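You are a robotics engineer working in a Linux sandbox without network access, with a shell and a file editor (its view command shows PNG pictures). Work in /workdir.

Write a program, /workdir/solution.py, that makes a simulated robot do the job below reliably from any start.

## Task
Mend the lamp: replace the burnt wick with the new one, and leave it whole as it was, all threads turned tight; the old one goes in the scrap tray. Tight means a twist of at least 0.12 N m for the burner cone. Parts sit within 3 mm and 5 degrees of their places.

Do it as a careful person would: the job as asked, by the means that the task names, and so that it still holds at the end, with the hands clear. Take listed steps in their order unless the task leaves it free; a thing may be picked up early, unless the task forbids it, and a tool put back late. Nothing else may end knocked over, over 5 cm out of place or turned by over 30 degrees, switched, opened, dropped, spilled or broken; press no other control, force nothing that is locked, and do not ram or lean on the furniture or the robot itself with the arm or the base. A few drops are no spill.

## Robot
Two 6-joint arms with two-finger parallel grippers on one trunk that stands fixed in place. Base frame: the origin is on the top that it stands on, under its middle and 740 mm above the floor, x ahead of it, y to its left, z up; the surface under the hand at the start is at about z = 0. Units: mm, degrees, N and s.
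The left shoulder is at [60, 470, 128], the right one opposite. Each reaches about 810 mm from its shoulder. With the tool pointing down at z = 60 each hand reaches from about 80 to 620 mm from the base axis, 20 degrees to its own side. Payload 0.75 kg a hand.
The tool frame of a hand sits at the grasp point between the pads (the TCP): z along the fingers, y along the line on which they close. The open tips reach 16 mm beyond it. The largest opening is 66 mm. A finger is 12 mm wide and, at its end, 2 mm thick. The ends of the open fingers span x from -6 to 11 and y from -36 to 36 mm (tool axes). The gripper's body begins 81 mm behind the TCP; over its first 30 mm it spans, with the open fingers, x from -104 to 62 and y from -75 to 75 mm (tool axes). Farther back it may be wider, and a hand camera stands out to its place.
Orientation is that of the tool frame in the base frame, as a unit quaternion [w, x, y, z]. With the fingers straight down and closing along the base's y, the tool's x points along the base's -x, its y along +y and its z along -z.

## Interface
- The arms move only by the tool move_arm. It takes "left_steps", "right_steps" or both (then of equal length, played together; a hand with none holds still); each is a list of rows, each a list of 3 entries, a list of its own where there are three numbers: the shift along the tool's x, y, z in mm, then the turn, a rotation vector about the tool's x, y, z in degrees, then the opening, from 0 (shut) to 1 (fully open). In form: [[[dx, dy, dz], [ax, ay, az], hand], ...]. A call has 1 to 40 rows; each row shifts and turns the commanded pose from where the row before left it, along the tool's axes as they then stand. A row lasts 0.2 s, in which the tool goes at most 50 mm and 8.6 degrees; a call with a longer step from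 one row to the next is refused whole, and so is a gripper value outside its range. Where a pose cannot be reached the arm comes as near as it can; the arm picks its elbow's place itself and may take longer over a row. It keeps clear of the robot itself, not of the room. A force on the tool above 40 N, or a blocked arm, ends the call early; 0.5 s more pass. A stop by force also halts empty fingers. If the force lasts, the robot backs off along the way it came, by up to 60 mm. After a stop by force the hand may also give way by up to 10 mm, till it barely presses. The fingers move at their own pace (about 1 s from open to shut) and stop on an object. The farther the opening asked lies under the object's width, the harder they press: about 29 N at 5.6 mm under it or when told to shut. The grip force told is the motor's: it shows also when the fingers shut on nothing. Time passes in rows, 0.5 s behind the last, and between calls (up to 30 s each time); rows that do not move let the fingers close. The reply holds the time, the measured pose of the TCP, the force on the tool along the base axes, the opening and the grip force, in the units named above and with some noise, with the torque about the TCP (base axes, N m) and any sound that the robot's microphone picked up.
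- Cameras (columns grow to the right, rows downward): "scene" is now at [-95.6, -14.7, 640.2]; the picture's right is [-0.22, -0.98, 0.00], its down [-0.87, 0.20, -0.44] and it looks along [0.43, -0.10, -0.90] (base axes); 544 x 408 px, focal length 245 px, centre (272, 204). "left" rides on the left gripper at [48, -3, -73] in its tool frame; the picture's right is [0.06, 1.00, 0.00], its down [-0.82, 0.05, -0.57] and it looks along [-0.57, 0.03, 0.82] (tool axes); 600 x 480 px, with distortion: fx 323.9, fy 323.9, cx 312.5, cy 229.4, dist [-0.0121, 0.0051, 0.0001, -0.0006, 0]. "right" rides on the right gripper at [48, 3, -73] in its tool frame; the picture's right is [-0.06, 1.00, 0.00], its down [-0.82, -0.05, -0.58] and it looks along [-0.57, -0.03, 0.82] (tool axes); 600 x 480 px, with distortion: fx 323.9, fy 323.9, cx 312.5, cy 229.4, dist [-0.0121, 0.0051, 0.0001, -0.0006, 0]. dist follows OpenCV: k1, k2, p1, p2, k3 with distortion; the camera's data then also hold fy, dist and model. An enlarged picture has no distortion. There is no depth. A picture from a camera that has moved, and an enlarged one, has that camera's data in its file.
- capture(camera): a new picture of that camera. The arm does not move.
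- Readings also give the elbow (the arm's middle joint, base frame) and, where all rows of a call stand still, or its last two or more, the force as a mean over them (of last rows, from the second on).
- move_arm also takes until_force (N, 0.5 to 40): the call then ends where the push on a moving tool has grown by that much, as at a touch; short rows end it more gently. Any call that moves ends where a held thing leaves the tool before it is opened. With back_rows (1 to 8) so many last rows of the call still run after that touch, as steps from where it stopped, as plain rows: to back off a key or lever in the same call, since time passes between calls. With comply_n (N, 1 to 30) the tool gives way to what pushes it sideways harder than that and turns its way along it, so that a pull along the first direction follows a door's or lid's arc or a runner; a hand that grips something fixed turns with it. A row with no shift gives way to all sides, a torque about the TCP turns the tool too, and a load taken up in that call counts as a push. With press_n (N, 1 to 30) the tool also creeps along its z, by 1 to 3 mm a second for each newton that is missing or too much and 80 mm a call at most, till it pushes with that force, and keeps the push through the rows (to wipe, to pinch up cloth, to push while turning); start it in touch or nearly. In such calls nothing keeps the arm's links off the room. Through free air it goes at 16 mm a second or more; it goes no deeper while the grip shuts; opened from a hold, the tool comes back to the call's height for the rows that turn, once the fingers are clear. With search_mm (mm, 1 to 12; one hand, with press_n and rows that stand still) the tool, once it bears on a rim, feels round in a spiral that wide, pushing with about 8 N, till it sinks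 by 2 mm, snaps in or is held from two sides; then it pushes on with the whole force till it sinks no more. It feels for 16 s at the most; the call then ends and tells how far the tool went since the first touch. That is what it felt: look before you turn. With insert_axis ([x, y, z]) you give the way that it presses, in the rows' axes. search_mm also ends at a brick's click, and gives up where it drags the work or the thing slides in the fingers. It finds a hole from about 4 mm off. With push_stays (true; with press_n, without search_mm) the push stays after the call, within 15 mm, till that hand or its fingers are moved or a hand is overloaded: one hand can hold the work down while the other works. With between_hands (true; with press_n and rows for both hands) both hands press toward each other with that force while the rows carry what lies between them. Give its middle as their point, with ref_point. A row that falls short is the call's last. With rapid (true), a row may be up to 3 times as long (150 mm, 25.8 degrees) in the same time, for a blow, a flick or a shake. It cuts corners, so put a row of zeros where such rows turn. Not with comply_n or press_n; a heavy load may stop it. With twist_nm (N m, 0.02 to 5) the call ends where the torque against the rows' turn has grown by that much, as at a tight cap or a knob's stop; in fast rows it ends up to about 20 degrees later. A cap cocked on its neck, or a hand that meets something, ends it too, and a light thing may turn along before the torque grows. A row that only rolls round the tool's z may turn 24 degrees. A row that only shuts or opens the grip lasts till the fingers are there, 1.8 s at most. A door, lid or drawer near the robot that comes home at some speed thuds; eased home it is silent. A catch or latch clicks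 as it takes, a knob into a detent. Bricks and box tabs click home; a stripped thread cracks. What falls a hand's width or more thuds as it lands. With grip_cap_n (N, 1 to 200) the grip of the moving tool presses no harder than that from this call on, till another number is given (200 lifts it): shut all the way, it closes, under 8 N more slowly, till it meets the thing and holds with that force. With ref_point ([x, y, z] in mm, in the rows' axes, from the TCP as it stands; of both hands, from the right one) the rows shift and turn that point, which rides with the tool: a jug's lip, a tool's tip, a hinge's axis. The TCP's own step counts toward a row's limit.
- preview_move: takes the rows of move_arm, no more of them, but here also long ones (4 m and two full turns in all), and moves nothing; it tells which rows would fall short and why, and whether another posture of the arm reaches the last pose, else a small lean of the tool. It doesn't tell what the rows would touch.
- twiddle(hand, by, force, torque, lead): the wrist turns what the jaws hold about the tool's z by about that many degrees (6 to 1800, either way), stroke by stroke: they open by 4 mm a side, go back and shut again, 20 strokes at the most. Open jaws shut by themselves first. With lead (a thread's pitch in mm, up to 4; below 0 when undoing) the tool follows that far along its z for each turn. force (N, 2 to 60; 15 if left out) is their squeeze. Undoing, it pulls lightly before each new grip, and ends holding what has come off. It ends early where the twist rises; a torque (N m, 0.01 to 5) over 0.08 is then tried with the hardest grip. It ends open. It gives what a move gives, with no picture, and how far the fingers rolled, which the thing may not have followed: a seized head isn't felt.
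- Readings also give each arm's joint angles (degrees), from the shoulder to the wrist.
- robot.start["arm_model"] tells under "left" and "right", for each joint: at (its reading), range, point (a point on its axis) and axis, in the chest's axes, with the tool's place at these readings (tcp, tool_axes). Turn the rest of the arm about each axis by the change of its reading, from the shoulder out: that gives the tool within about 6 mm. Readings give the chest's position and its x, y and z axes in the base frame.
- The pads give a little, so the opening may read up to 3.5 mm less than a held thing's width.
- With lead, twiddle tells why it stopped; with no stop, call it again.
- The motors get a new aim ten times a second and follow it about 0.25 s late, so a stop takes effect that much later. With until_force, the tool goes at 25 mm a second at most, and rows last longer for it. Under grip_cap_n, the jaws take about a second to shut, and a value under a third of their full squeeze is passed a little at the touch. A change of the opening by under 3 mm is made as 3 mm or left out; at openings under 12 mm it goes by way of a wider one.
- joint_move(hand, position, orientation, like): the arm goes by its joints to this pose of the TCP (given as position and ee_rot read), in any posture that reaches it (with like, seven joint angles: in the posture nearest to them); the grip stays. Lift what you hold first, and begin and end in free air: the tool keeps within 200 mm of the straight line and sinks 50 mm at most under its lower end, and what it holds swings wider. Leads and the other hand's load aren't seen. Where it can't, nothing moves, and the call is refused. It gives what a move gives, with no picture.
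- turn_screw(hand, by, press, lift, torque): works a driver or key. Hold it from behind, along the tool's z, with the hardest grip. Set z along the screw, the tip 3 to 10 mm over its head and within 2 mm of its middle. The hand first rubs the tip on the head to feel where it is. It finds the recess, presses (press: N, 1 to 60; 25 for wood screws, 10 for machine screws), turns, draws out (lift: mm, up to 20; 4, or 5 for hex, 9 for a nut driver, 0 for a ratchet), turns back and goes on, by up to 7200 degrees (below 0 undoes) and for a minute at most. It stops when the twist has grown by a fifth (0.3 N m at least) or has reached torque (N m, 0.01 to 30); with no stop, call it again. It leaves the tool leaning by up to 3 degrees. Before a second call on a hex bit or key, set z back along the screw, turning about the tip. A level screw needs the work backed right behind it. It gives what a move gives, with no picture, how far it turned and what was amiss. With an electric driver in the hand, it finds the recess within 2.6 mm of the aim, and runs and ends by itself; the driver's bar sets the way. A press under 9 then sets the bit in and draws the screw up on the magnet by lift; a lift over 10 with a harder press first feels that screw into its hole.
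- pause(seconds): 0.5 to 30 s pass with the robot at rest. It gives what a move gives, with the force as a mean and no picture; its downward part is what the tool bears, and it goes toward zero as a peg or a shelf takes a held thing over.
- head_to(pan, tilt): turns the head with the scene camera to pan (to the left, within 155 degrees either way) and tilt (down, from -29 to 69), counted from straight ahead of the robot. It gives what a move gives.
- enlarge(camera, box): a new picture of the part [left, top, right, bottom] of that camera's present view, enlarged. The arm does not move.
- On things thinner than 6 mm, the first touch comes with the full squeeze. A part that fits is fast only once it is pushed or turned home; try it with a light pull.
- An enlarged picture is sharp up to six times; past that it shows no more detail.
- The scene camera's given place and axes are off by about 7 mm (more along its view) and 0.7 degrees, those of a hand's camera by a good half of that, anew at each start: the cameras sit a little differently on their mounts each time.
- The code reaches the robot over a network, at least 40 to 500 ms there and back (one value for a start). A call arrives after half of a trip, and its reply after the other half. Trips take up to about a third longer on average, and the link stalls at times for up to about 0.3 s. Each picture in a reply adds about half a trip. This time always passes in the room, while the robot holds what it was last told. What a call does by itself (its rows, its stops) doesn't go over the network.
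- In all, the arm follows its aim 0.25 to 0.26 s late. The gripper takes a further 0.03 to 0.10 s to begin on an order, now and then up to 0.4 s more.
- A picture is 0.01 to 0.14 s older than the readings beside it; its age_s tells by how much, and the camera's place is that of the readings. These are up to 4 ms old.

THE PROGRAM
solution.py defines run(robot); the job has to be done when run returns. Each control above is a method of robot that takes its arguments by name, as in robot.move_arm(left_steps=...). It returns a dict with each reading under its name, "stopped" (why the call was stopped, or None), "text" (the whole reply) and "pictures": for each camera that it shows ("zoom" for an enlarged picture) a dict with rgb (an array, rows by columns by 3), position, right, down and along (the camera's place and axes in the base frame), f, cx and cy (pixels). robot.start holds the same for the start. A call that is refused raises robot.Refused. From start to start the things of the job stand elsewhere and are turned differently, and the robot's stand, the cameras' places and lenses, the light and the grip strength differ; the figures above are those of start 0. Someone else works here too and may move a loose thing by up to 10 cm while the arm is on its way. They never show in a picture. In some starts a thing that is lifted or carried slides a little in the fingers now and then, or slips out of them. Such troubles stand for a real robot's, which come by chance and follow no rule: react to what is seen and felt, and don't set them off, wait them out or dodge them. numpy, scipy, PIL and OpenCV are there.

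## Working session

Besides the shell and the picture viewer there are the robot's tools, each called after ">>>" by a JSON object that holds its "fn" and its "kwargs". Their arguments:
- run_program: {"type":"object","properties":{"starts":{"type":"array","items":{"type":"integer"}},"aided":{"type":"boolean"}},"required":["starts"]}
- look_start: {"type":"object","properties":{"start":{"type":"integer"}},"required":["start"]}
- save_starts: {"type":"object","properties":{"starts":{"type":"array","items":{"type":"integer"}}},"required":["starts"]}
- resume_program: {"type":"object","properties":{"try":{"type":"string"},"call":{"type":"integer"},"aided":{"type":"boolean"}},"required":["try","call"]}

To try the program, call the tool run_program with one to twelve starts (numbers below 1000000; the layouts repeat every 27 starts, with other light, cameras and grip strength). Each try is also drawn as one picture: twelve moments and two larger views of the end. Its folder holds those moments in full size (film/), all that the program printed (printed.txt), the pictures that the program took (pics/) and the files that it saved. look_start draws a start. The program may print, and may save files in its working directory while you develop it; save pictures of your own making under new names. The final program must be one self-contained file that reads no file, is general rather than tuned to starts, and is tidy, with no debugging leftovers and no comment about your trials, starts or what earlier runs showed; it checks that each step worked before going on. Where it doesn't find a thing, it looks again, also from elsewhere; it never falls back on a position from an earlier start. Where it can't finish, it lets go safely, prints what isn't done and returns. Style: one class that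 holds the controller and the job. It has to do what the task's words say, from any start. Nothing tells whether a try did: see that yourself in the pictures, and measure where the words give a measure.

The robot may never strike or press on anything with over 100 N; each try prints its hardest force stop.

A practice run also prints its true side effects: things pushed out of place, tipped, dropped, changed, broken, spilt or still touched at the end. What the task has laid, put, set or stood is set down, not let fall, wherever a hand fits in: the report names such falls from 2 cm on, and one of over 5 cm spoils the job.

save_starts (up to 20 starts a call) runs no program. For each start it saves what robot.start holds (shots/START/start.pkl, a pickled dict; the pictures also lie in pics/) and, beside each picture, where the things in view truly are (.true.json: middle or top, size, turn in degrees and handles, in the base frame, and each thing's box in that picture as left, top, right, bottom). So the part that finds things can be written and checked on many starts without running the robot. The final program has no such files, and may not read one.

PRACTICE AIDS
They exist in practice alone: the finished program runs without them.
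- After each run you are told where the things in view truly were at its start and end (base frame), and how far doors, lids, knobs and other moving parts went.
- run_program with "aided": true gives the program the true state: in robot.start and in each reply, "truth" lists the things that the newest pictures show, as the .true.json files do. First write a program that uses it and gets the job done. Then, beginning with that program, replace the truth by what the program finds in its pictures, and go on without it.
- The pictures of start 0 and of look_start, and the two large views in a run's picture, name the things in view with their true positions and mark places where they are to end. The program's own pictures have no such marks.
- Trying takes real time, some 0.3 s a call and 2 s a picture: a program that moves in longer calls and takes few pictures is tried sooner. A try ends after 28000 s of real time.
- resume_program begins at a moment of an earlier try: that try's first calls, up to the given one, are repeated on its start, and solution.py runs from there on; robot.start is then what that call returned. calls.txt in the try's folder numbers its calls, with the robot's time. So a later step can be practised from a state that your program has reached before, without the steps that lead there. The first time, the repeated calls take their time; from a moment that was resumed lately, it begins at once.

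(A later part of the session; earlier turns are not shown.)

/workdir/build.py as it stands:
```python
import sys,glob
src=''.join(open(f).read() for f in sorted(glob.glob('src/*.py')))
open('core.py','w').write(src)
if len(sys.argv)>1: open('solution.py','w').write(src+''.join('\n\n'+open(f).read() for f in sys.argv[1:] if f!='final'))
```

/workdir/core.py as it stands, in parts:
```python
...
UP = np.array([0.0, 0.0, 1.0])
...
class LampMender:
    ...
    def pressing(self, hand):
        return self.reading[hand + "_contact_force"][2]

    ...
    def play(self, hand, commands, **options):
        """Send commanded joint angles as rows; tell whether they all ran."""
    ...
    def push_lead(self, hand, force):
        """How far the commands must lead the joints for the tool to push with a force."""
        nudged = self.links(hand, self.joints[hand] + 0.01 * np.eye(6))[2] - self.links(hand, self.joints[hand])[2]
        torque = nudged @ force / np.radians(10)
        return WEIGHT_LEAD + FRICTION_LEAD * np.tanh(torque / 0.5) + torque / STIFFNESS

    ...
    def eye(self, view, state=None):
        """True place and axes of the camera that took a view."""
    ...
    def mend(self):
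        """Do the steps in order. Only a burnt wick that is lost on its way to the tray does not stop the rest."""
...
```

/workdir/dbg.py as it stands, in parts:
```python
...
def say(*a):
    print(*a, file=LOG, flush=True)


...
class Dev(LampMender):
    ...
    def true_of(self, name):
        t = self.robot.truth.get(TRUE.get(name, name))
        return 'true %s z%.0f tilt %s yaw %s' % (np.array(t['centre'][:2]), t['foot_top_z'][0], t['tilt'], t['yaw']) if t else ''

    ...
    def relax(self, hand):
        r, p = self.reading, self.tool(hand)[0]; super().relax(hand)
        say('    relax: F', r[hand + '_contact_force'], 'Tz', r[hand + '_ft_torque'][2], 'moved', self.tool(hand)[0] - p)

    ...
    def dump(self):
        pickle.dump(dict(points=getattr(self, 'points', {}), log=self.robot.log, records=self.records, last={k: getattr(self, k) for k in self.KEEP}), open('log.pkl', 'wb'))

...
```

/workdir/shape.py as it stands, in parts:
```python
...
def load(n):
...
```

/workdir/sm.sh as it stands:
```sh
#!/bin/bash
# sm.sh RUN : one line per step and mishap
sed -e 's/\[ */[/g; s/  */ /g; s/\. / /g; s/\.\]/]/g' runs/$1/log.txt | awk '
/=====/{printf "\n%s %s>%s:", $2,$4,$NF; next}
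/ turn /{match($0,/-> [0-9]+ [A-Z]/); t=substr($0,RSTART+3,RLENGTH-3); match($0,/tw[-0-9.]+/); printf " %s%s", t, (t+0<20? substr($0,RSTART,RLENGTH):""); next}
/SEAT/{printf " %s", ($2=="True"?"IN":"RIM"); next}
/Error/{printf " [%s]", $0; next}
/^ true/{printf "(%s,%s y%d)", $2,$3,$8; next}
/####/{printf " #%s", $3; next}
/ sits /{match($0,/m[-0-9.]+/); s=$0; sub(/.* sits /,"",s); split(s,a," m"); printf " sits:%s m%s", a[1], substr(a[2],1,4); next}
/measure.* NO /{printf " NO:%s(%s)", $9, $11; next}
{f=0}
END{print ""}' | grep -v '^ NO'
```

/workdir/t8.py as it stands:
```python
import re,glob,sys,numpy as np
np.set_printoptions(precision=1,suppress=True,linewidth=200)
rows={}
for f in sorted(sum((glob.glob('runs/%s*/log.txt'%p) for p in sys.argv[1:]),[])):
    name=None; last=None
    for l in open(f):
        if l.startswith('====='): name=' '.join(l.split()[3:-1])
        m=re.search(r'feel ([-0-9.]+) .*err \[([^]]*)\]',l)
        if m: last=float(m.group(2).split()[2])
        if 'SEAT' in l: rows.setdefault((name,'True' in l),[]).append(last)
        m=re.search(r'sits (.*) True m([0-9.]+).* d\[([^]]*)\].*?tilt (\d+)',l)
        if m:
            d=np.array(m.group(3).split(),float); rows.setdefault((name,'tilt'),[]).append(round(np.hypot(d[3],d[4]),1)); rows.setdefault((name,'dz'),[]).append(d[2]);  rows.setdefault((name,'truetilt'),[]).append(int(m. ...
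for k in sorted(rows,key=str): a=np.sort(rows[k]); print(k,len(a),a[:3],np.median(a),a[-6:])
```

>>> {"fn": "run_program", "kwargs": {"starts": [41,14,13,21,22,35,54,55,56,64,69,74], "aided": true}}

```text
start 41: the program ran to its end; ended at 689 s after 416 calls; force stops 0; side effects: none; picture: runs/026_start41/film.png
truly, at the start (base frame, mm): blue lamp base middle [83.0, 153.0, 67.0], turned -85.0 degrees; new wick middle [206.0, 50.0, 26.0], turned 154.0 degrees; glass chimney middle [83.0, 153.0, 175.0], turned -85.0 degrees; lamp shade middle [83.0, 153.0, 165.0], turned -85.0 degrees; scrap tray top [230.0, -193.0, 4.0], turned -122.0 degrees; leaflet middle [421.0, 439.0, 133.0], turned -93.0 degrees; scrap tray middle [230.0, -193.0, 11.0], turned -122.0 degrees
truly, at the end (base frame, mm): blue lamp base middle [84.0, 158.0, 67.0], turned -85.0 degrees; new wick middle [85.0, 158.0, 126.0], turned 131.0 degrees; glass chimney middle [85.0, 158.0, 175.0], turned -89.0 degrees; lamp shade middle [84.0, 157.0, 165.0], turned -90.0 degrees; burner cone middle [84.0, 158.0, 128.0], turned 73.0 degrees; burnt wick middle [227.0, -173.0, 12.0], turned 45.0 degrees; scrap tray top [230.0, -193.0, 4.0], turned -122.0 degrees; leaflet middle [421.0, 439.0, 133.0], turned -93.0 degrees; scrap tray middle [230.0, -193.0, 11.0], turned -122.0 degrees
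The lamp is mended and the burnt wick is in the tray.
finished c416 t689

start 14: the program ran to its end; ended at 751 s after 398 calls; force stops 0; side effects: none; picture: runs/026_start14/film.png
truly, at the start (base frame, mm): blue lamp base middle [83.0, 153.0, 67.0], turned -85.0 degrees; new wick middle [206.0, 50.0, 26.0], turned 154.0 degrees; glass chimney middle [83.0, 153.0, 175.0], turned -85.0 degrees; lamp shade middle [83.0, 153.0, 165.0], turned -85.0 degrees; scrap tray top [230.0, -193.0, 4.0], turned -122.0 degrees; leaflet middle [421.0, 439.0, 133.0], turned -93.0 degrees; scrap tray middle [230.0, -193.0, 11.0], turned -122.0 degrees
truly, at the end (base frame, mm): blue lamp base middle [82.0, 156.0, 67.0], turned -86.0 degrees; new wick middle [83.0, 156.0, 126.0], turned 132.0 degrees; glass chimney middle [82.0, 155.0, 175.0], turned -91.0 degrees; lamp shade middle [82.0, 154.0, 165.0], turned -100.0 degrees; burner cone middle [82.0, 156.0, 128.0], turned 73.0 degrees; burnt wick middle [228.0, -171.0, 12.0], turned 32.0 degrees; scrap tray top [230.0, -193.0, 4.0], turned -122.0 degrees; leaflet middle [421.0, 439.0, 133.0], turned -93.0 degrees; scrap tray middle [230.0, -193.0, 11.0], turned -122.0 degrees
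The lamp is mended and the burnt wick is in the tray.
finished c398 t751

start 13: the program ran to its end; ended at 794 s after 430 calls; force stops 0; side effects: none; picture: runs/026_start13/film.png
truly, at the start (base frame, mm): blue lamp base middle [134.0, 180.0, 67.0], turned -86.0 degrees; new wick middle [112.0, 67.0, 26.0], turned -1.0 degrees; glass chimney middle [134.0, 180.0, 175.0], turned -86.0 degrees; lamp shade middle [134.0, 180.0, 165.0], turned -86.0 degrees; scrap tray top [242.0, -218.0, 4.0], turned -83.0 degrees; leaflet middle [387.0, 381.0, 133.0], turned -101.0 degrees; scrap tray middle [242.0, -218.0, 11.0], turned -83.0 degrees
truly, at the end (base frame, mm): blue lamp base middle [136.0, 187.0, 67.0], turned -91.0 degrees; new wick middle [137.0, 187.0, 126.0], turned 2.0 degrees; glass chimney middle [135.0, 187.0, 175.0], turned -83.0 degrees; lamp shade middle [134.0, 187.0, 165.0], turned -82.0 degrees; burner cone middle [136.0, 187.0, 128.0], turned 84.0 degrees; burnt wick middle [241.0, -196.0, 12.0], turned 82.0 degrees; scrap tray top [242.0, -218.0, 4.0], turned -83.0 degrees; leaflet middle [387.0, 381.0, 133.0], turned -101.0 degrees; scrap tray middle [242.0, -218.0, 11.0], turned -83.0 degrees
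The lamp is mended and the burnt wick is in the tray.
finished c430 t794

start 21: the program ran to its end; ended at 661 s after 401 calls; force stops 0; side effects: none; picture: runs/026_start21/film.png
truly, at the start (base frame, mm): blue lamp base middle [121.0, 164.0, 67.0], turned -72.0 degrees; new wick middle [233.0, 49.0, 26.0], turned 55.0 degrees; glass chimney middle [121.0, 164.0, 175.0], turned -72.0 degrees; lamp shade middle [121.0, 164.0, 165.0], turned -72.0 degrees; scrap tray top [5.0, -155.0, 4.0], turned -116.0 degrees; leaflet middle [327.0, 481.0, 133.0], turned -86.0 degrees
truly, at the end (base frame, mm): blue lamp base middle [116.0, 171.0, 67.0], turned -75.0 degrees; new wick middle [116.0, 171.0, 126.0], turned 30.0 degrees; glass chimney middle [117.0, 171.0, 175.0], turned -77.0 degrees; lamp shade middle [118.0, 170.0, 165.0], turned -61.0 degrees; burner cone middle [116.0, 171.0, 128.0], turned 65.0 degrees; burnt wick middle [26.0, -144.0, 12.0], turned -127.0 degrees; scrap tray top [5.0, -155.0, 4.0], turned -116.0 degrees; leaflet middle [327.0, 481.0, 133.0], turned -86.0 degrees
The lamp is mended and the burnt wick is in the tray.
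finished c401 t661

start 22: the program ran to its end; ended at 720 s after 428 calls; force stops 0; side effects: none; picture: runs/026_start22/film.png
truly, at the start (base frame, mm): blue lamp base middle [65.0, 137.0, 67.0], turned -97.0 degrees; new wick middle [211.0, 74.0, 26.0], turned 94.0 degrees; glass chimney middle [65.0, 137.0, 175.0], turned -97.0 degrees; lamp shade middle [65.0, 137.0, 165.0], turned -97.0 degrees; scrap tray top [160.0, -211.0, 4.0], turned 153.0 degrees; leaflet middle [414.0, 407.0, 133.0], turned -109.0 degrees; scrap tray middle [160.0, -211.0, 11.0], turned 153.0 degrees
truly, at the end (base frame, mm): blue lamp base middle [65.0, 139.0, 67.0], turned -98.0 degrees; new wick middle [65.0, 139.0, 126.0], turned 51.0 degrees; glass chimney middle [64.0, 139.0, 175.0], turned -102.0 degrees; lamp shade middle [65.0, 140.0, 165.0], turned -101.0 degrees; burner cone middle [65.0, 139.0, 128.0], turned 75.0 degrees; burnt wick middle [155.0, -192.0, 12.0], turned 165.0 degrees; scrap tray top [160.0, -211.0, 4.0], turned 153.0 degrees; leaflet middle [414.0, 407.0, 133.0], turned -109.0 degrees; scrap tray middle [160.0, -211.0, 11.0], turned 153.0 degrees
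The lamp is mended and the burnt wick is in the tray.
finished c428 t720

start 35: the program ran to its end; ended at 636 s after 400 calls; force stops 0; side effects: none; picture: runs/026_start35/film.png
truly, at the start (base frame, mm): blue lamp base middle [26.0, 134.0, 67.0], turned -72.0 degrees; new wick middle [127.0, 142.0, 26.0], turned -42.0 degrees; glass chimney middle [26.0, 134.0, 175.0], turned -72.0 degrees; lamp shade middle [26.0, 134.0, 165.0], turned -72.0 degrees; burner cone middle [26.0, 134.0, 128.0], turned -72.0 degrees; scrap tray top [201.0, -198.0, 4.0], turned -75.0 degrees; leaflet middle [332.0, 429.0, 133.0], turned -94.0 degrees; scrap tray middle [201.0, -198.0, 11.0], turned -75.0 degrees
truly, at the end (base frame, mm): blue lamp base middle [21.0, 146.0, 67.0], turned -78.0 degrees; new wick middle [20.0, 145.0, 126.0], turned -111.0 degrees; glass chimney middle [20.0, 146.0, 175.0], turned -115.0 degrees; lamp shade middle [20.0, 146.0, 165.0], turned -97.0 degrees; burner cone middle [21.0, 146.0, 128.0], turned 77.0 degrees; burnt wick middle [194.0, -179.0, 12.0], turned -177.0 degrees; scrap tray top [201.0, -198.0, 4.0], turned -75.0 degrees; leaflet middle [332.0, 429.0, 133.0], turned -94.0 degrees; scrap tray middle [201.0, -198.0, 11.0], turned -75.0 degrees
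The lamp is mended and the burnt wick is in the tray.
finished c400 t636

start 54: the program ran to its end; ended at 640 s after 393 calls; force stops 0; side effects: none; picture: runs/026_start54/film.png
truly, at the start (base frame, mm): blue lamp base middle [213.0, 139.0, 67.0], turned -74.0 degrees; new wick middle [212.0, -83.0, 26.0], turned 77.0 degrees; glass chimney middle [213.0, 139.0, 175.0], turned -74.0 degrees; lamp shade middle [213.0, 139.0, 165.0], turned -74.0 degrees; scrap tray top [31.0, -156.0, 4.0], turned -64.0 degrees; leaflet middle [300.0, 490.0, 133.0], turned -70.0 degrees
truly, at the end (base frame, mm): blue lamp base middle [210.0, 141.0, 67.0], turned -77.0 degrees; new wick middle [210.0, 141.0, 126.0], turned 90.0 degrees; glass chimney middle [211.0, 141.0, 175.0], turned -104.0 degrees; lamp shade middle [212.0, 140.0, 165.0], turned -76.0 degrees; burner cone middle [210.0, 141.0, 128.0], turned 79.0 degrees; burnt wick middle [43.0, -150.0, 12.0], turned 73.0 degrees; scrap tray top [31.0, -156.0, 4.0], turned -64.0 degrees; leaflet middle [300.0, 490.0, 133.0], turned -70.0 degrees
The lamp is mended and the burnt wick is in the tray.
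finished c393 t640

start 55: the program ran to its end; ended at 730 s after 453 calls; force stops 0; side effects: none; picture: runs/026_start55/film.png
truly, at the start (base frame, mm): blue lamp base middle [57.0, 189.0, 67.0], turned -103.0 degrees; new wick middle [158.0, 69.0, 26.0], turned 9.0 degrees; glass chimney middle [57.0, 189.0, 175.0], turned -103.0 degrees; lamp shade middle [57.0, 189.0, 165.0], turned -103.0 degrees; scrap tray top [231.0, -233.0, 4.0], turned -129.0 degrees; leaflet middle [333.0, 275.0, 133.0], turned -94.0 degrees; scrap tray middle [231.0, -233.0, 11.0], turned -129.0 degrees
truly, at the end (base frame, mm): blue lamp base middle [57.0, 190.0, 67.0], turned -105.0 degrees; new wick middle [56.0, 191.0, 126.0], turned -7.0 degrees; glass chimney middle [56.0, 191.0, 175.0], turned -104.0 degrees; lamp shade middle [57.0, 190.0, 165.0], turned -104.0 degrees; burner cone middle [57.0, 190.0, 128.0], turned 71.0 degrees; burnt wick middle [231.0, -229.0, 12.0], turned -98.0 degrees; scrap tray top [230.0, -233.0, 4.0], turned -129.0 degrees; leaflet middle [333.0, 275.0, 133.0], turned -94.0 degrees; scrap tray middle [230.0, -233.0, 11.0], turned -129.0 degrees
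The lamp is mended and the burnt wick is in the tray.
finished c453 t730

start 56: the program ran to its end; ended at 821 s after 415 calls; force stops 0; side effects: none; picture: runs/026_start56/film.png
truly, at the start (base frame, mm): blue lamp base middle [104.0, 139.0, 67.0], turned -147.0 degrees; new wick middle [262.0, -55.0, 26.0], turned 27.0 degrees; glass chimney middle [104.0, 139.0, 175.0], turned -147.0 degrees; lamp shade middle [104.0, 139.0, 165.0], turned -147.0 degrees; scrap tray top [40.0, -208.0, 4.0], turned -119.0 degrees; leaflet middle [454.0, 420.0, 133.0], turned -97.0 degrees
truly, at the end (base frame, mm): blue lamp base middle [107.0, 140.0, 67.0], turned -150.0 degrees; new wick middle [107.0, 140.0, 126.0], turned 15.0 degrees; glass chimney middle [108.0, 140.0, 175.0], turned -159.0 degrees; lamp shade middle [108.0, 140.0, 165.0], turned -153.0 degrees; burner cone middle [107.0, 140.0, 128.0], turned 21.0 degrees; burnt wick middle [44.0, -198.0, 12.0], turned 164.0 degrees; scrap tray top [40.0, -208.0, 4.0], turned -119.0 degrees; leaflet middle [454.0, 420.0, 133.0], turned -97.0 degrees; scrap tray middle [40.0, -208.0, 11.0], turned -119.0 degrees
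The lamp is mended and the burnt wick is in the tray.
finished c415 t820

start 64: the program ran to its end; ended at 884 s after 481 calls; force stops 0; side effects: none; picture: runs/026_start64/film.png
truly, at the start (base frame, mm): blue lamp base middle [201.0, 113.0, 67.0], turned -17.0 degrees; new wick middle [240.0, -69.0, 26.0], turned 114.0 degrees; glass chimney middle [201.0, 113.0, 175.0], turned -17.0 degrees; lamp shade middle [201.0, 113.0, 165.0], turned -17.0 degrees; scrap tray top [166.0, -267.0, 4.0], turned -58.0 degrees; leaflet middle [462.0, 362.0, 133.0], turned -91.0 degrees; scrap tray middle [166.0, -267.0, 11.0], turned -58.0 degrees
truly, at the end (base frame, mm): blue lamp base middle [199.0, 116.0, 67.0], turned -19.0 degrees; new wick middle [200.0, 116.0, 126.0], turned 115.0 degrees; glass chimney middle [198.0, 117.0, 175.0], turned -12.0 degrees; lamp shade middle [199.0, 115.0, 165.0], turned -12.0 degrees; burner cone middle [199.0, 116.0, 128.0], turned 151.0 degrees; burnt wick middle [166.0, -260.0, 12.0], turned -75.0 degrees; scrap tray top [166.0, -267.0, 4.0], turned -58.0 degrees; leaflet middle [462.0, 362.0, 133.0], turned -91.0 degrees; scrap tray middle [166.0, -267.0, 11.0], turned -58.0 degrees
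The lamp is mended and the burnt wick is in the tray.
finished c481 t884

start 69: the program ran to its end; ended at 1097 s after 534 calls; force stops 0; side effects: none; picture: runs/026_start69/film.png
truly, at the start (base frame, mm): blue lamp base middle [198.0, 17.0, 67.0], turned -128.0 degrees; new wick middle [114.0, 155.0, 26.0], turned -134.0 degrees; glass chimney middle [198.0, 17.0, 175.0], turned -128.0 degrees; lamp shade middle [198.0, 17.0, 165.0], turned -128.0 degrees; burner cone middle [198.0, 17.0, 128.0], turned -128.0 degrees; burnt wick middle [198.0, 17.0, 126.0], turned -128.0 degrees; scrap tray top [64.0, -216.0, 4.0], turned -72.0 degrees; scrap tray middle [64.0, -216.0, 11.0], turned -72.0 degrees; leaflet middle [323.0, 488.0, 133.0], turned -110.0 degrees
truly, at the end (base frame, mm): blue lamp base middle [196.0, 20.0, 67.0], turned -129.0 degrees; new wick middle [196.0, 20.0, 126.0], turned -76.0 degrees; glass chimney middle [195.0, 20.0, 175.0], turned -130.0 degrees; lamp shade middle [195.0, 20.0, 165.0], turned -127.0 degrees; burner cone middle [196.0, 20.0, 128.0], turned 120.0 degrees; burnt wick middle [66.0, -198.0, 12.0], turned 173.0 degrees; scrap tray top [64.0, -216.0, 4.0], turned -72.0 degrees; leaflet middle [323.0, 488.0, 133.0], turned -110.0 degrees; scrap tray middle [64.0, -216.0, 11.0], turned -72.0 degrees
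The chimney has slipped out of the fingers
The chimney has slipped out of the fingers
The lamp is mended and the burnt wick is in the tray.
finished c534 t1096

start 74: the program ran to its end; ended at 727 s after 457 calls; force stops 0; side effects: none; picture: runs/026_start74/film.png
truly, at the start (base frame, mm): blue lamp base middle [188.0, -4.0, 67.0], turned -59.0 degrees; new wick middle [173.0, 135.0, 26.0], turned -91.0 degrees; glass chimney middle [188.0, -4.0, 175.0], turned -59.0 degrees; lamp shade middle [188.0, -4.0, 165.0], turned -59.0 degrees; scrap tray top [122.0, -192.0, 4.0], turned -82.0 degrees; scrap tray middle [122.0, -192.0, 11.0], turned -82.0 degrees
truly, at the end (base frame, mm): blue lamp base middle [186.0, -9.0, 67.0], turned -60.0 degrees; new wick middle [187.0, -9.0, 126.0], turned -95.0 degrees; glass chimney middle [187.0, -9.0, 175.0], turned -54.0 degrees; lamp shade middle [185.0, -8.0, 165.0], turned -40.0 degrees; burner cone middle [186.0, -9.0, 128.0], turned 99.0 degrees; burnt wick middle [120.0, -192.0, 12.0], turned 82.0 degrees; scrap tray top [122.0, -192.0, 4.0], turned -82.0 degrees; leaflet middle [331.0, 515.0, 133.0], turned -87.0 degrees; scrap tray middle [122.0, -192.0, 11.0], turned -82.0 degrees
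The shade is not where it was
The lamp is mended and the burnt wick is in the tray.
finished c457 t727
```

```bash
cd /workdir; for d in runs/026_*; do r=${d#runs/}; echo "$r: RIM $(grep -c 'SEAT False' $d/log.txt) [$(awk '/=====/{n=$4} /SEAT False/{printf "%s ", n}' $d/log.txt)] recover $(grep -c '#### recover' $d/log.txt) last twist $(grep ' turn ' $d/log.txt | tail -1 | grep -o 'tw[-0-9.]*') tray $(grep 'measure tray' $d/log.txt | tail -2 | grep -o ' m0[.0-9]*' | tr -d '\n')"; done; cat runs/026_*/log.txt | grep '!!' | sed -e 's/call [0-9]*//; s/[0-9.]\+/N/g' | cut -c1-150 | sort | uniq -c | sort -rn | head; python3 t8.py 026
```

```text
026_start13: RIM 2 [chimney chimney ] recover 0 last twist tw0.23 tray  m0.46 m0.54
026_start14: RIM 0 [] recover 0 last twist tw0.26 tray  m0.44 m0.50
026_start21: RIM 0 [] recover 0 last twist tw0.25 tray  m0.46 m0.54
026_start22: RIM 2 [chimney chimney ] recover 0 last twist tw0.22 tray  m0.47 m0.53
026_start35: RIM 0 [] recover 0 last twist tw0.23 tray  m0.47 m0.60
026_start41: RIM 0 [] recover 0 last twist tw0.22 tray  m0.43 m0.50
026_start54: RIM 0 [] recover 0 last twist tw0.22 tray  m0.53 m0.58
026_start55: RIM 1 [chimney ] recover 0 last twist tw0.37 tray  m0.59 m0.67
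026_start56: RIM 0 [] recover 0 last twist tw0.27 tray  m0.50 m0.51
026_start64: RIM 1 [new ] recover 0 last twist tw0.27 tray  m0.49 m0.54
026_start69: RIM 2 [cone chimney ] recover 2 last twist  tray  m0.44 m0.53
026_start74: RIM 0 [] recover 1 last twist tw0.21 tray  m0.49 m0.54
     11    !!  move_arm | stopped in row N (left hand): the torque grew by the amount asked; the commanded pose is now the measured one | left joints allow a 
      2    !!  move_arm | stopped in row N (left hand): the held thing left the tool; the commanded pose is now the measured one | left joints allow a turn ab
      1    !!  move_arm | stopped in row N (right hand): the torque grew by the amount asked; the commanded pose is now the measured one | right joints allow 
('chimney', 'dz') 13 [-0.2 -0.1  0. ] 0.2 [0.3 0.3 0.3 0.3 0.4 0.4]
('chimney', 'tilt') 13 [0.1 0.1 0.2] 0.3 [0.4 0.4 0.4 0.4 0.5 0.5]
('chimney', 'truetilt') 13 [0 0 0] 0.0 [0 0 0 0 0 0]
('chimney', False) 6 [8.2 8.7 9.1] 9.399999999999999 [8.2 8.7 9.1 9.7 9.8 9.9]
('chimney', True) 12 [-3.  -2.8 -0.5] 0.0 [0.  0.  0.2 0.2 0.3 0.4]
('cone', 'dz') 12 [-0.2  0.2  0.2] 0.55 [0.6 0.7 0.8 0.9 1.  1.4]
('cone', 'tilt') 12 [1.1 1.4 1.4] 1.9 [1.9 2.  2.1 2.3 2.5 2.6]
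('cone', 'truetilt') 12 [0 0 0] 0.0 [0 0 0 0 0 0]
('cone', False) 1 [3.] 3.0 [3.]
('cone', True) 12 [-0.3 -0.1  0.1] 0.6 [0.6 0.7 1.1 1.2 1.7 1.7]
('new wick', 'dz') 12 [1.9 2.2 2.5] 2.7 [2.7 2.8 2.9 3.  3.1 3.6]
('new wick', 'tilt') 12 [0.3 0.4 0.5] 0.8 [0.8 0.8 0.9 0.9 1.1 1.1]
('new wick', 'truetilt') 12 [0 0 0] 0.0 [0 0 0 0 0 0]
('new wick', False) 1 [18.1] 18.1 [18.1]
('new wick', True) 12 [-3.4 -3.1 -2.7] -2.2 [-2.2 -1.9 -0.7 -0.4 -0.3  4.1]
('shade', 'dz') 12 [-0.5 -0.2  0. ] 0.2 [0.3 0.3 0.4 0.4 0.4 0.6]
('shade', 'tilt') 12 [0.1 0.1 0.1] 0.30000000000000004 [0.4 0.4 0.4 0.4 0.6 0.7]
('shade', 'truetilt') 12 [0 0 0] 0.0 [0 0 0 0 0 0]
('shade', True) 12 [-0.7 -0.6 -0.4] -0.1 [-0.1  0.1  0.1  0.2  0.2  0.3]
```

```bash
cd /workdir; ./sm.sh 026_start69 | cut -c1-260; ./sm.sh 026_start64 | cut -c1-260
```

```text
c15 shade>table:
c46 chimney>table:  #chimney sits:chimney True m0.51
c100 cone>table: 39 T([198,17] y-128) 260 T([198,18] y-129) 299 T([197,18] y-129) 211 T([197,18] y-128)
c178 burnt>tray:
c214 new>lamp: IN sits:new wick True m0.44
c260 cone>lamp: RIM IN 279 T([197,18] y-128) 280 T([196,20] y-129)  152 F([196,20] y-129) 8 Ttw0.28([196,20] y-129) sits:cone True m0.50
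c382 chimney>lamp:  #chimney sits:chimney False m0.12 NO:chimney(m0.36) NO:chimney(m0.40) NO:chimney(None) NO:chimney(m0.45) NO:chimney(None) RIM IN sits:chimney True m0.49
c486 shade>lamp: IN sits:shade True m0.73
c14 shade>table:
c42 chimney>table:
c68 cone>table: 39 T([201,113] y-17) 260 T([202,114] y-15) 300 T([202,114] y-15) 210 T([201,114] y-15)
c145 burnt>tray:
c215 new>lamp: RIM IN sits:new wick True m0.53
c295 cone>lamp: IN 280 T([202,114] y-15) 280 T([201,115] y-16)  157 F([199,116] y-19) 8 Ttw0.27([199,116] y-19) sits:cone True m0.53
c397 chimney>lamp: IN sits:chimney True m0.52
c438 shade>lamp: IN sits:shade True m0.76
```

```bash
cd /workdir; cat > t15.py <<'E'
import pickle,glob,numpy as np,sys,re
np.set_printoptions(precision=2,suppress=True,linewidth=200)
for d in sorted(sum((glob.glob('runs/%s*'%p) for p in sys.argv[1:]),[])):
    L=pickle.load(open(d+'/log.pkl','rb')); log=L['log']; h=L['last']['lamp_hand']
    c0,c1=L['points']['cone>table'][0],L['points']['chimney>lamp'][0]
    free={1:[],-1:[]}
    for k in range(c0,c1):
        n,kw,r=log[k]; p=log[k-1][2]
        if n!='move_arm' or h+'_steps' not in kw: continue
        dq=r[h+'_joint angles'][6]-p[h+'_joint angles'][6]
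        if abs(dq)>100 and r[h+'_grip_width']>45: free[int(np.sign(dq))].append(r[h+'_ft_torque'][2])
    tw=[(int(m[0]),float(m[2])) for m in re.findall(r'turn (-?\d+) .*-> (\d+) \w+ tw([-0-9.]+)',open(d+'/log.txt').read())]
    print(d[5:].ljust(12),'free+',np.array(free[1]),'free-',np.array(free[-1]),'| off',[t for b,t in tw if b<0],'on',[t for b,t in tw if b>0])
E
python3 t15.py 026 025
```

```text
Traceback (most recent call last):
  File "/workdir/t15.py", line 10, in <module>
    dq=r[h+'_joint angles'][6]-p[h+'_joint angles'][6]
                               ~^^^^^^^^^^^^^^^^^^^
KeyError: 'left_joint angles'
```

```bash
cd /workdir; python3 - <<'E'
import pickle
L=pickle.load(open('runs/026_start14/log.pkl','rb')); r=L['log'][100][2]; print(list(r.keys()))
E
```

```text
['stopped', 'text', 'clock', 'left_position', 'left_ee_rot', 'left_contact_force', 'left_ft_torque', 'left_grip_width', 'left_grasp_force', 'left_joint angles', 'left_elbow', 'right_position', 'right_ee_rot', 'right_contact_force', 'right_ft_torque', 'right_grip_width', 'right_grasp_force', 'right_joint angles', 'right_elbow', "left joints allow a turn about the tool's z of", 'chest position', 'chest axes', 'head pan, tilt', 'truth', 'pictures']
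```

```bash
cd /workdir; python3 - <<'E'
s=open('t15.py').read()
s=s.replace("p=log[k-1][2]","p=[x[2] for x in log[max(k-4,0):k] if h+'_joint angles' in x[2]][-1]")
open('t15.py','w').write(s)
E
python3 t15.py 026 025
```

```text
025_start13  free+ [-0.08 -0.05] free- [ 0.06 -0.01  0.06] | off [-0.06, -0.1, -0.06, -0.05] on [0.08, 0.02, -0.27, 0.24]
025_start21  free+ [-0.05 -0.02] free- [ 0.04  0.04  0.03 -0.1 ] | off [-0.21, -0.07, -0.08, -0.03] on [0.04, 0.08, -0.21, 0.23]
025_start22  free+ [-0.03 -0.05  0.  ] free- [0.06 0.06 0.03] | off [-0.09, -0.09, -0.1, -0.03] on [0.04, 0.01, -0.18, 0.14, 0.17, 0.17, -0.29, 0.29]
025_start23  free+ [-0.04 -0.04] free- [0.05 0.03 0.  ] | off [-0.1, -0.08, -0.06, -0.05] on [0.08, 0.07, -0.24, 0.06, 0.21]
025_start25  free+ [-0.04 -0.01] free- [-0.01  0.02  0.05] | off [-0.05, -0.08, -0.08, -0.07] on [0.0, 0.08, -0.1, 0.27]
025_start26  free+ [-0.05 -0.01] free- [-0.02  0.05  0.02] | off [-0.04, -0.04, -0.05, -0.08] on [0.04, 0.1, -0.16, 0.37]
025_start31  free+ [-0.03 -0.04 -0.07] free- [ 0.02 -0.02 -0.02] | off [-0.01, -0.08, -0.09, -0.04] on [0.1, 0.04, -0.23, 0.28]
025_start35  free+ [0.   0.03] free- [0.04 0.05 0.07] | off [0.0, -0.1, -0.08, -0.01] on [0.05, 0.06, -0.12, 0.22]
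025_start38  free+ [-0.03 -0.02 -0.06] free- [0.   0.04 0.06] | off [-0.11, -0.05, -0.06, -0.08] on [0.07, 0.1, -0.16, 0.14, 0.11, 0.26]
025_start41  free+ [-0.02 -0.04] free- [0.03 0.04 0.02] | off [-0.07, -0.05, -0.06, -0.06] on [0.06, 0.02, -0.2, 0.1, 0.3]
025_start46  free+ [-0.05 -0.08] free- [ 0.02 -0.01  0.07] | off [-0.08, -0.14, -0.04, -0.05] on [0.03, 0.04, -0.1, 0.25]
025_start47  free+ [0.   0.04 0.02] free- [0. 0.] | off [-0.07, -0.02, -0.07, -0.02] on [0.09, 0.03, -0.2, 0.24]
026_start13  free+ [ 0.   -0.01] free- [0.03 0.02 0.01] | off [-0.06, -0.08, -0.09, -0.07] on [0.04, 0.0, -0.19, 0.18, 0.23]
026_start14  free+ [-0.06 -0.01] free- [-0.02  0.04  0.02] | off [-0.12, -0.11, -0.05, -0.06] on [0.03, 0.06, -0.19, 0.1, 0.26]
026_start21  free+ [-0.05  0.  ] free- [ 0.03  0.04  0.01 -0.13] | off [-0.16, -0.09, -0.03, -0.05] on [0.07, 0.05, -0.23, 0.19, 0.25]
026_start22  free+ [-0.02 -0.09] free- [0.01 0.04 0.06] | off [-0.04, -0.05, -0.12, -0.08] on [-0.01, 0.04, -0.25, 0.22]
026_start35  free+ [-0.04 -0.03] free- [0.05 0.01 0.01] | off [-0.1, -0.02, -0.08, -0.07] on [0.06, 0.03, -0.18, 0.23]
026_start41  free+ [ 0.01 -0.03] free- [0.02 0.01 0.  ] | off [-0.08, -0.12, -0.04, -0.07] on [-0.01, 0.05, -0.16, 0.22]
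026_start54  free+ [-0.04 -0.04] free- [-0.02  0.    0.05] | off [-0.07, -0.06, -0.1, -0.04] on [0.04, 0.01, -0.19, 0.19, 0.22]
026_start55  free+ [-0.01 -0.02] free- [0.05 0.   0.01] | off [0.01, -0.06, -0.06, 0.0] on [0.07, 0.03, -0.23, 0.37]
026_start56  free+ [ 0.   -0.04] free- [0.04 0.05 0.   0.02] | off [-0.04, -0.08, -0.08, -0.04] on [0.08, 0.09, -0.21, 0.27]
026_start64  free+ [ 0.   -0.02] free- [0.02 0.03 0.05] | off [-0.12, -0.08, -0.09, -0.05] on [0.08, 0.02, -0.17, 0.27]
026_start69  free+ [ 0.   -0.03] free- [0.02 0.02] | off [-0.16, -0.09, -0.01, -0.05] on [0.07, 0.08, -0.14, 0.28]
026_start74  free+ [-0.02  0.02  0.04] free- [-0.02 -0.01] | off [-0.05, -0.05, -0.07, -0.01] on [0.05, 0.04, -0.15, 0.2, 0.21]
```

```bash
cd /workdir; cat > exp_t.py <<'E'
class Probe(Dev):
    def curve(self, hand, tag, step, n, press, stop=9):
        start = self.joints[hand]
        lead = self.push_lead(hand, -press * UP)
        self.play(hand, np.array([start + lead] * 3))
        self.robot.capture(camera=hand); before = self.true_of('lamp'), self.true_of('cone')
        out = []
        for k in range(1, n + 1):
            self.play(hand, np.array([start + lead + k * step * np.eye(6)[5]] * 4))
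            out.append((self.joints[hand][5] - start[5], self.reading[hand + '_ft_torque'][2], self.pressing(hand)))
            if len(out) > 1 and out[-1][1] + out[-2][1] > 2 * stop: break
        out = np.array(out)
        self.relax(hand)
        self.robot.capture(camera=hand)
        yaw = lambda t: t.split()[-1] if t else '?'
        say('CURVE', tag, 'F%.0f' % out[:, 2].mean(), 'lamp', yaw(before[0]), yaw(self.true_of('lamp')), 'cone', yaw(before[1]), yaw(self.true_of('cone')), 'q%.0f' % out[-1, 0], '|', ' '.join('%.0f' % (100 * t) for t in out[:, 1]))

    def turn(self, hand, by, *a, **k):
        if by == -40: self.curve(hand, 'first', -1.5, 22, 10)
        return super().turn(hand, by, *a, **k)

    def screw_on(self, hand):
        super().screw_on(hand)
        self.curve(hand, 'undo1', -1.5, 18, 10)
        self.curve(hand, 'tight', 1.5, 40, 7, 0.29)
        self.curve(hand, 'undo2', -1.5, 20, 10)
        raise SystemError('probe done')


def run(robot):
    m = Probe(robot)
    try:
        m.mend()
    except SystemError as e:
        print(e)
    finally:
        m.dump()
E
python3 build.py dbg.py exp_t.py; python3 -c "import solution"
```

```text
(no output)
```

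>>> {"fn": "run_program", "kwargs": {"starts": [22,74,54,41,13,35,55,21], "aided": true}}

```text
start 22: the program ran to its end; ended at 677 s after 404 calls; force stops 0; side effects: lamp cone is still touched; picture: runs/027_start22/film.png
truly, at the start (base frame, mm): blue lamp base middle [65.0, 137.0, 67.0], turned -97.0 degrees; new wick middle [211.0, 74.0, 26.0], turned 94.0 degrees; glass chimney middle [65.0, 137.0, 175.0], turned -97.0 degrees; lamp shade middle [65.0, 137.0, 165.0], turned -97.0 degrees; scrap tray top [160.0, -211.0, 4.0], turned 153.0 degrees; leaflet middle [414.0, 407.0, 133.0], turned -109.0 degrees; scrap tray middle [160.0, -211.0, 11.0], turned 153.0 degrees
truly, at the end (base frame, mm): blue lamp base middle [66.0, 145.0, 67.0], turned -100.0 degrees; new wick middle [66.0, 145.0, 126.0], turned 43.0 degrees; glass chimney middle [164.0, 283.0, 63.0], turned -68.0 degrees; lamp shade middle [334.0, 87.0, 38.0], turned -70.0 degrees; burner cone middle [66.0, 145.0, 128.0], turned 109.0 degrees; burnt wick middle [155.0, -200.0, 12.0], turned 176.0 degrees; scrap tray top [160.0, -211.0, 4.0], turned 153.0 degrees; scrap tray middle [160.0, -211.0, 11.0], turned 153.0 degrees; leaflet middle [414.0, 407.0, 133.0], turned -109.0 degrees
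probe done

start 74: the program ran to its end; ended at 1643 s after 936 calls; force stops 1, the hardest at 40 N; side effects: none; picture: runs/027_start74/film.png
truly, at the start (base frame, mm): blue lamp base middle [188.0, -4.0, 67.0], turned -59.0 degrees; new wick middle [173.0, 135.0, 26.0], turned -91.0 degrees; glass chimney middle [188.0, -4.0, 175.0], turned -59.0 degrees; lamp shade middle [188.0, -4.0, 165.0], turned -59.0 degrees; scrap tray top [122.0, -192.0, 4.0], turned -82.0 degrees; scrap tray middle [122.0, -192.0, 11.0], turned -82.0 degrees
truly, at the end (base frame, mm): blue lamp base middle [140.0, 58.0, 67.0], turned -22.0 degrees; new wick middle [147.0, 76.0, 127.0], turned -17.0 degrees; glass chimney middle [322.0, -278.0, 63.0], turned -94.0 degrees; lamp shade middle [302.0, -138.0, 38.0], turned -75.0 degrees; burner cone middle [291.0, 1.0, 16.0], turned -164.0 degrees; burnt wick middle [119.0, -193.0, 12.0], turned 83.0 degrees; scrap tray top [122.0, -192.0, 4.0], turned -82.0 degrees; leaflet middle [331.0, 515.0, 133.0], turned -87.0 degrees; scrap tray middle [122.0, -192.0, 11.0], turned -82.0 degrees
The cone has slipped out of the fingers
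The lamp or something else has stopped the right hand
The lamp or something else has stopped the right hand
The lamp is not where it was
The lamp or something else has stopped the right hand
The lamp or something else has stopped the right hand
The cone does not get tight
The lamp or something else has stopped the right hand
The lamp or something else has stopped the right hand
Trouble: the cone could not be brought to the lamp
Not done: cone to the lamp, chimney to the lamp, shade to the lamp

start 54: the program ran to its end; ended at 686 s after 440 calls; force stops 0; side effects: lamp cone is still touched; lamp font is still touched; picture: runs/027_start54/film.png
truly, at the start (base frame, mm): blue lamp base middle [213.0, 139.0, 67.0], turned -74.0 degrees; new wick middle [212.0, -83.0, 26.0], turned 77.0 degrees; glass chimney middle [213.0, 139.0, 175.0], turned -74.0 degrees; lamp shade middle [213.0, 139.0, 165.0], turned -74.0 degrees; scrap tray top [31.0, -156.0, 4.0], turned -64.0 degrees; leaflet middle [300.0, 490.0, 133.0], turned -70.0 degrees
truly, at the end (base frame, mm): blue lamp base middle [206.0, 147.0, 67.0], turned -73.0 degrees; new wick middle [206.0, 148.0, 126.0], turned 100.0 degrees; glass chimney middle [368.0, 179.0, 63.0], turned -75.0 degrees; lamp shade middle [51.0, 185.0, 38.0], turned -96.0 degrees; burner cone middle [206.0, 147.0, 128.0], turned 105.0 degrees; burnt wick middle [28.0, -154.0, 12.0], turned 77.0 degrees; scrap tray top [31.0, -156.0, 4.0], turned -64.0 degrees; leaflet middle [300.0, 490.0, 133.0], turned -70.0 degrees; scrap tray middle [31.0, -156.0, 11.0], turned -64.0 degrees
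The shade has slipped out of the fingers
probe done

start 41: the program ran to its end; ended at 679 s after 419 calls; force stops 0; side effects: lamp cone is still touched; picture: runs/027_start41/film.png
truly, at the start (base frame, mm): blue lamp base middle [83.0, 153.0, 67.0], turned -85.0 degrees; new wick middle [206.0, 50.0, 26.0], turned 154.0 degrees; glass chimney middle [83.0, 153.0, 175.0], turned -85.0 degrees; lamp shade middle [83.0, 153.0, 165.0], turned -85.0 degrees; scrap tray top [230.0, -193.0, 4.0], turned -122.0 degrees; leaflet middle [421.0, 439.0, 133.0], turned -93.0 degrees; scrap tray middle [230.0, -193.0, 11.0], turned -122.0 degrees
truly, at the end (base frame, mm): blue lamp base middle [83.0, 161.0, 67.0], turned -84.0 degrees; new wick middle [83.0, 162.0, 126.0], turned 131.0 degrees; glass chimney middle [219.0, 262.0, 63.0], turned -54.0 degrees; lamp shade middle [320.0, 123.0, 38.0], turned -55.0 degrees; burner cone middle [83.0, 161.0, 128.0], turned 91.0 degrees; burnt wick middle [229.0, -184.0, 12.0], turned 46.0 degrees; scrap tray top [230.0, -193.0, 4.0], turned -122.0 degrees; scrap tray middle [230.0, -193.0, 11.0], turned -122.0 degrees; leaflet middle [421.0, 439.0, 133.0], turned -93.0 degrees
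probe done

start 13: the program ran to its end; ended at 738 s after 405 calls; force stops 0; side effects: lamp cone is still touched; lamp font is still touched; picture: runs/027_start13/film.png
truly, at the start (base frame, mm): blue lamp base middle [134.0, 180.0, 67.0], turned -86.0 degrees; new wick middle [112.0, 67.0, 26.0], turned -1.0 degrees; glass chimney middle [134.0, 180.0, 175.0], turned -86.0 degrees; lamp shade middle [134.0, 180.0, 165.0], turned -86.0 degrees; scrap tray top [242.0, -218.0, 4.0], turned -83.0 degrees; leaflet middle [387.0, 381.0, 133.0], turned -101.0 degrees; scrap tray middle [242.0, -218.0, 11.0], turned -83.0 degrees
truly, at the end (base frame, mm): blue lamp base middle [134.0, 185.0, 67.0], turned -85.0 degrees; new wick middle [134.0, 185.0, 126.0], turned 8.0 degrees; glass chimney middle [18.0, 276.0, 63.0], turned -111.0 degrees; lamp shade middle [286.0, 61.0, 38.0], turned -71.0 degrees; burner cone middle [134.0, 185.0, 128.0], turned 98.0 degrees; burnt wick middle [241.0, -198.0, 12.0], turned 149.0 degrees; scrap tray top [242.0, -218.0, 4.0], turned -83.0 degrees; leaflet middle [387.0, 381.0, 133.0], turned -101.0 degrees; scrap tray middle [242.0, -218.0, 11.0], turned -83.0 degrees
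probe done

start 35: the program ran to its end; ended at 660 s after 426 calls; force stops 0; side effects: lamp cone is still touched; picture: runs/027_start35/film.png
truly, at the start (base frame, mm): blue lamp base middle [26.0, 134.0, 67.0], turned -72.0 degrees; new wick middle [127.0, 142.0, 26.0], turned -42.0 degrees; glass chimney middle [26.0, 134.0, 175.0], turned -72.0 degrees; lamp shade middle [26.0, 134.0, 165.0], turned -72.0 degrees; burner cone middle [26.0, 134.0, 128.0], turned -72.0 degrees; scrap tray top [201.0, -198.0, 4.0], turned -75.0 degrees; leaflet middle [332.0, 429.0, 133.0], turned -94.0 degrees; scrap tray middle [201.0, -198.0, 11.0], turned -75.0 degrees
truly, at the end (base frame, mm): blue lamp base middle [26.0, 140.0, 67.0], turned -69.0 degrees; new wick middle [26.0, 140.0, 126.0], turned -107.0 degrees; glass chimney middle [360.0, 120.0, 63.0], turned -92.0 degrees; lamp shade middle [220.0, 62.0, 38.0], turned -73.0 degrees; burner cone middle [26.0, 140.0, 128.0], turned 108.0 degrees; burnt wick middle [197.0, -183.0, 12.0], turned -177.0 degrees; scrap tray top [201.0, -199.0, 4.0], turned -75.0 degrees; scrap tray middle [201.0, -199.0, 11.0], turned -75.0 degrees; leaflet middle [332.0, 429.0, 133.0], turned -94.0 degrees
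probe done

start 55: the program ran to its end; ended at 667 s after 415 calls; force stops 0; side effects: lamp cone is still touched; picture: runs/027_start55/film.png
truly, at the start (base frame, mm): blue lamp base middle [57.0, 189.0, 67.0], turned -103.0 degrees; new wick middle [158.0, 69.0, 26.0], turned 9.0 degrees; glass chimney middle [57.0, 189.0, 175.0], turned -103.0 degrees; lamp shade middle [57.0, 189.0, 165.0], turned -103.0 degrees; scrap tray top [231.0, -233.0, 4.0], turned -129.0 degrees; leaflet middle [333.0, 275.0, 133.0], turned -94.0 degrees; scrap tray middle [231.0, -233.0, 11.0], turned -129.0 degrees
truly, at the end (base frame, mm): blue lamp base middle [55.0, 195.0, 67.0], turned -105.0 degrees; new wick middle [55.0, 195.0, 126.0], turned -8.0 degrees; glass chimney middle [158.0, 302.0, 63.0], turned -73.0 degrees; lamp shade middle [277.0, -37.0, 38.0], turned -95.0 degrees; burner cone middle [55.0, 195.0, 128.0], turned 96.0 degrees; burnt wick middle [247.0, -224.0, 12.0], turned -132.0 degrees; scrap tray top [230.0, -233.0, 4.0], turned -129.0 degrees; leaflet middle [333.0, 275.0, 133.0], turned -94.0 degrees; scrap tray middle [230.0, -233.0, 11.0], turned -129.0 degrees
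probe done

start 21: the program ran to its end; ended at 695 s after 425 calls; force stops 0; side effects: lamp cone is still touched; lamp font is still touched; picture: runs/027_start21/film.png
truly, at the start (base frame, mm): blue lamp base middle [121.0, 164.0, 67.0], turned -72.0 degrees; new wick middle [233.0, 49.0, 26.0], turned 55.0 degrees; glass chimney middle [121.0, 164.0, 175.0], turned -72.0 degrees; lamp shade middle [121.0, 164.0, 165.0], turned -72.0 degrees; scrap tray top [5.0, -155.0, 4.0], turned -116.0 degrees; leaflet middle [327.0, 481.0, 133.0], turned -86.0 degrees
truly, at the end (base frame, mm): blue lamp base middle [115.0, 167.0, 67.0], turned -73.0 degrees; new wick middle [115.0, 167.0, 126.0], turned 32.0 degrees; glass chimney middle [22.0, 281.0, 63.0], turned -96.0 degrees; lamp shade middle [323.0, 140.0, 38.0], turned -37.0 degrees; burner cone middle [115.0, 167.0, 128.0], turned 83.0 degrees; burnt wick middle [23.0, -145.0, 12.0], turned -131.0 degrees; scrap tray top [5.0, -155.0, 4.0], turned -116.0 degrees; scrap tray middle [5.0, -155.0, 11.0], turned -116.0 degrees; leaflet middle [327.0, 481.0, 133.0], turned -86.0 degrees
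probe done
```

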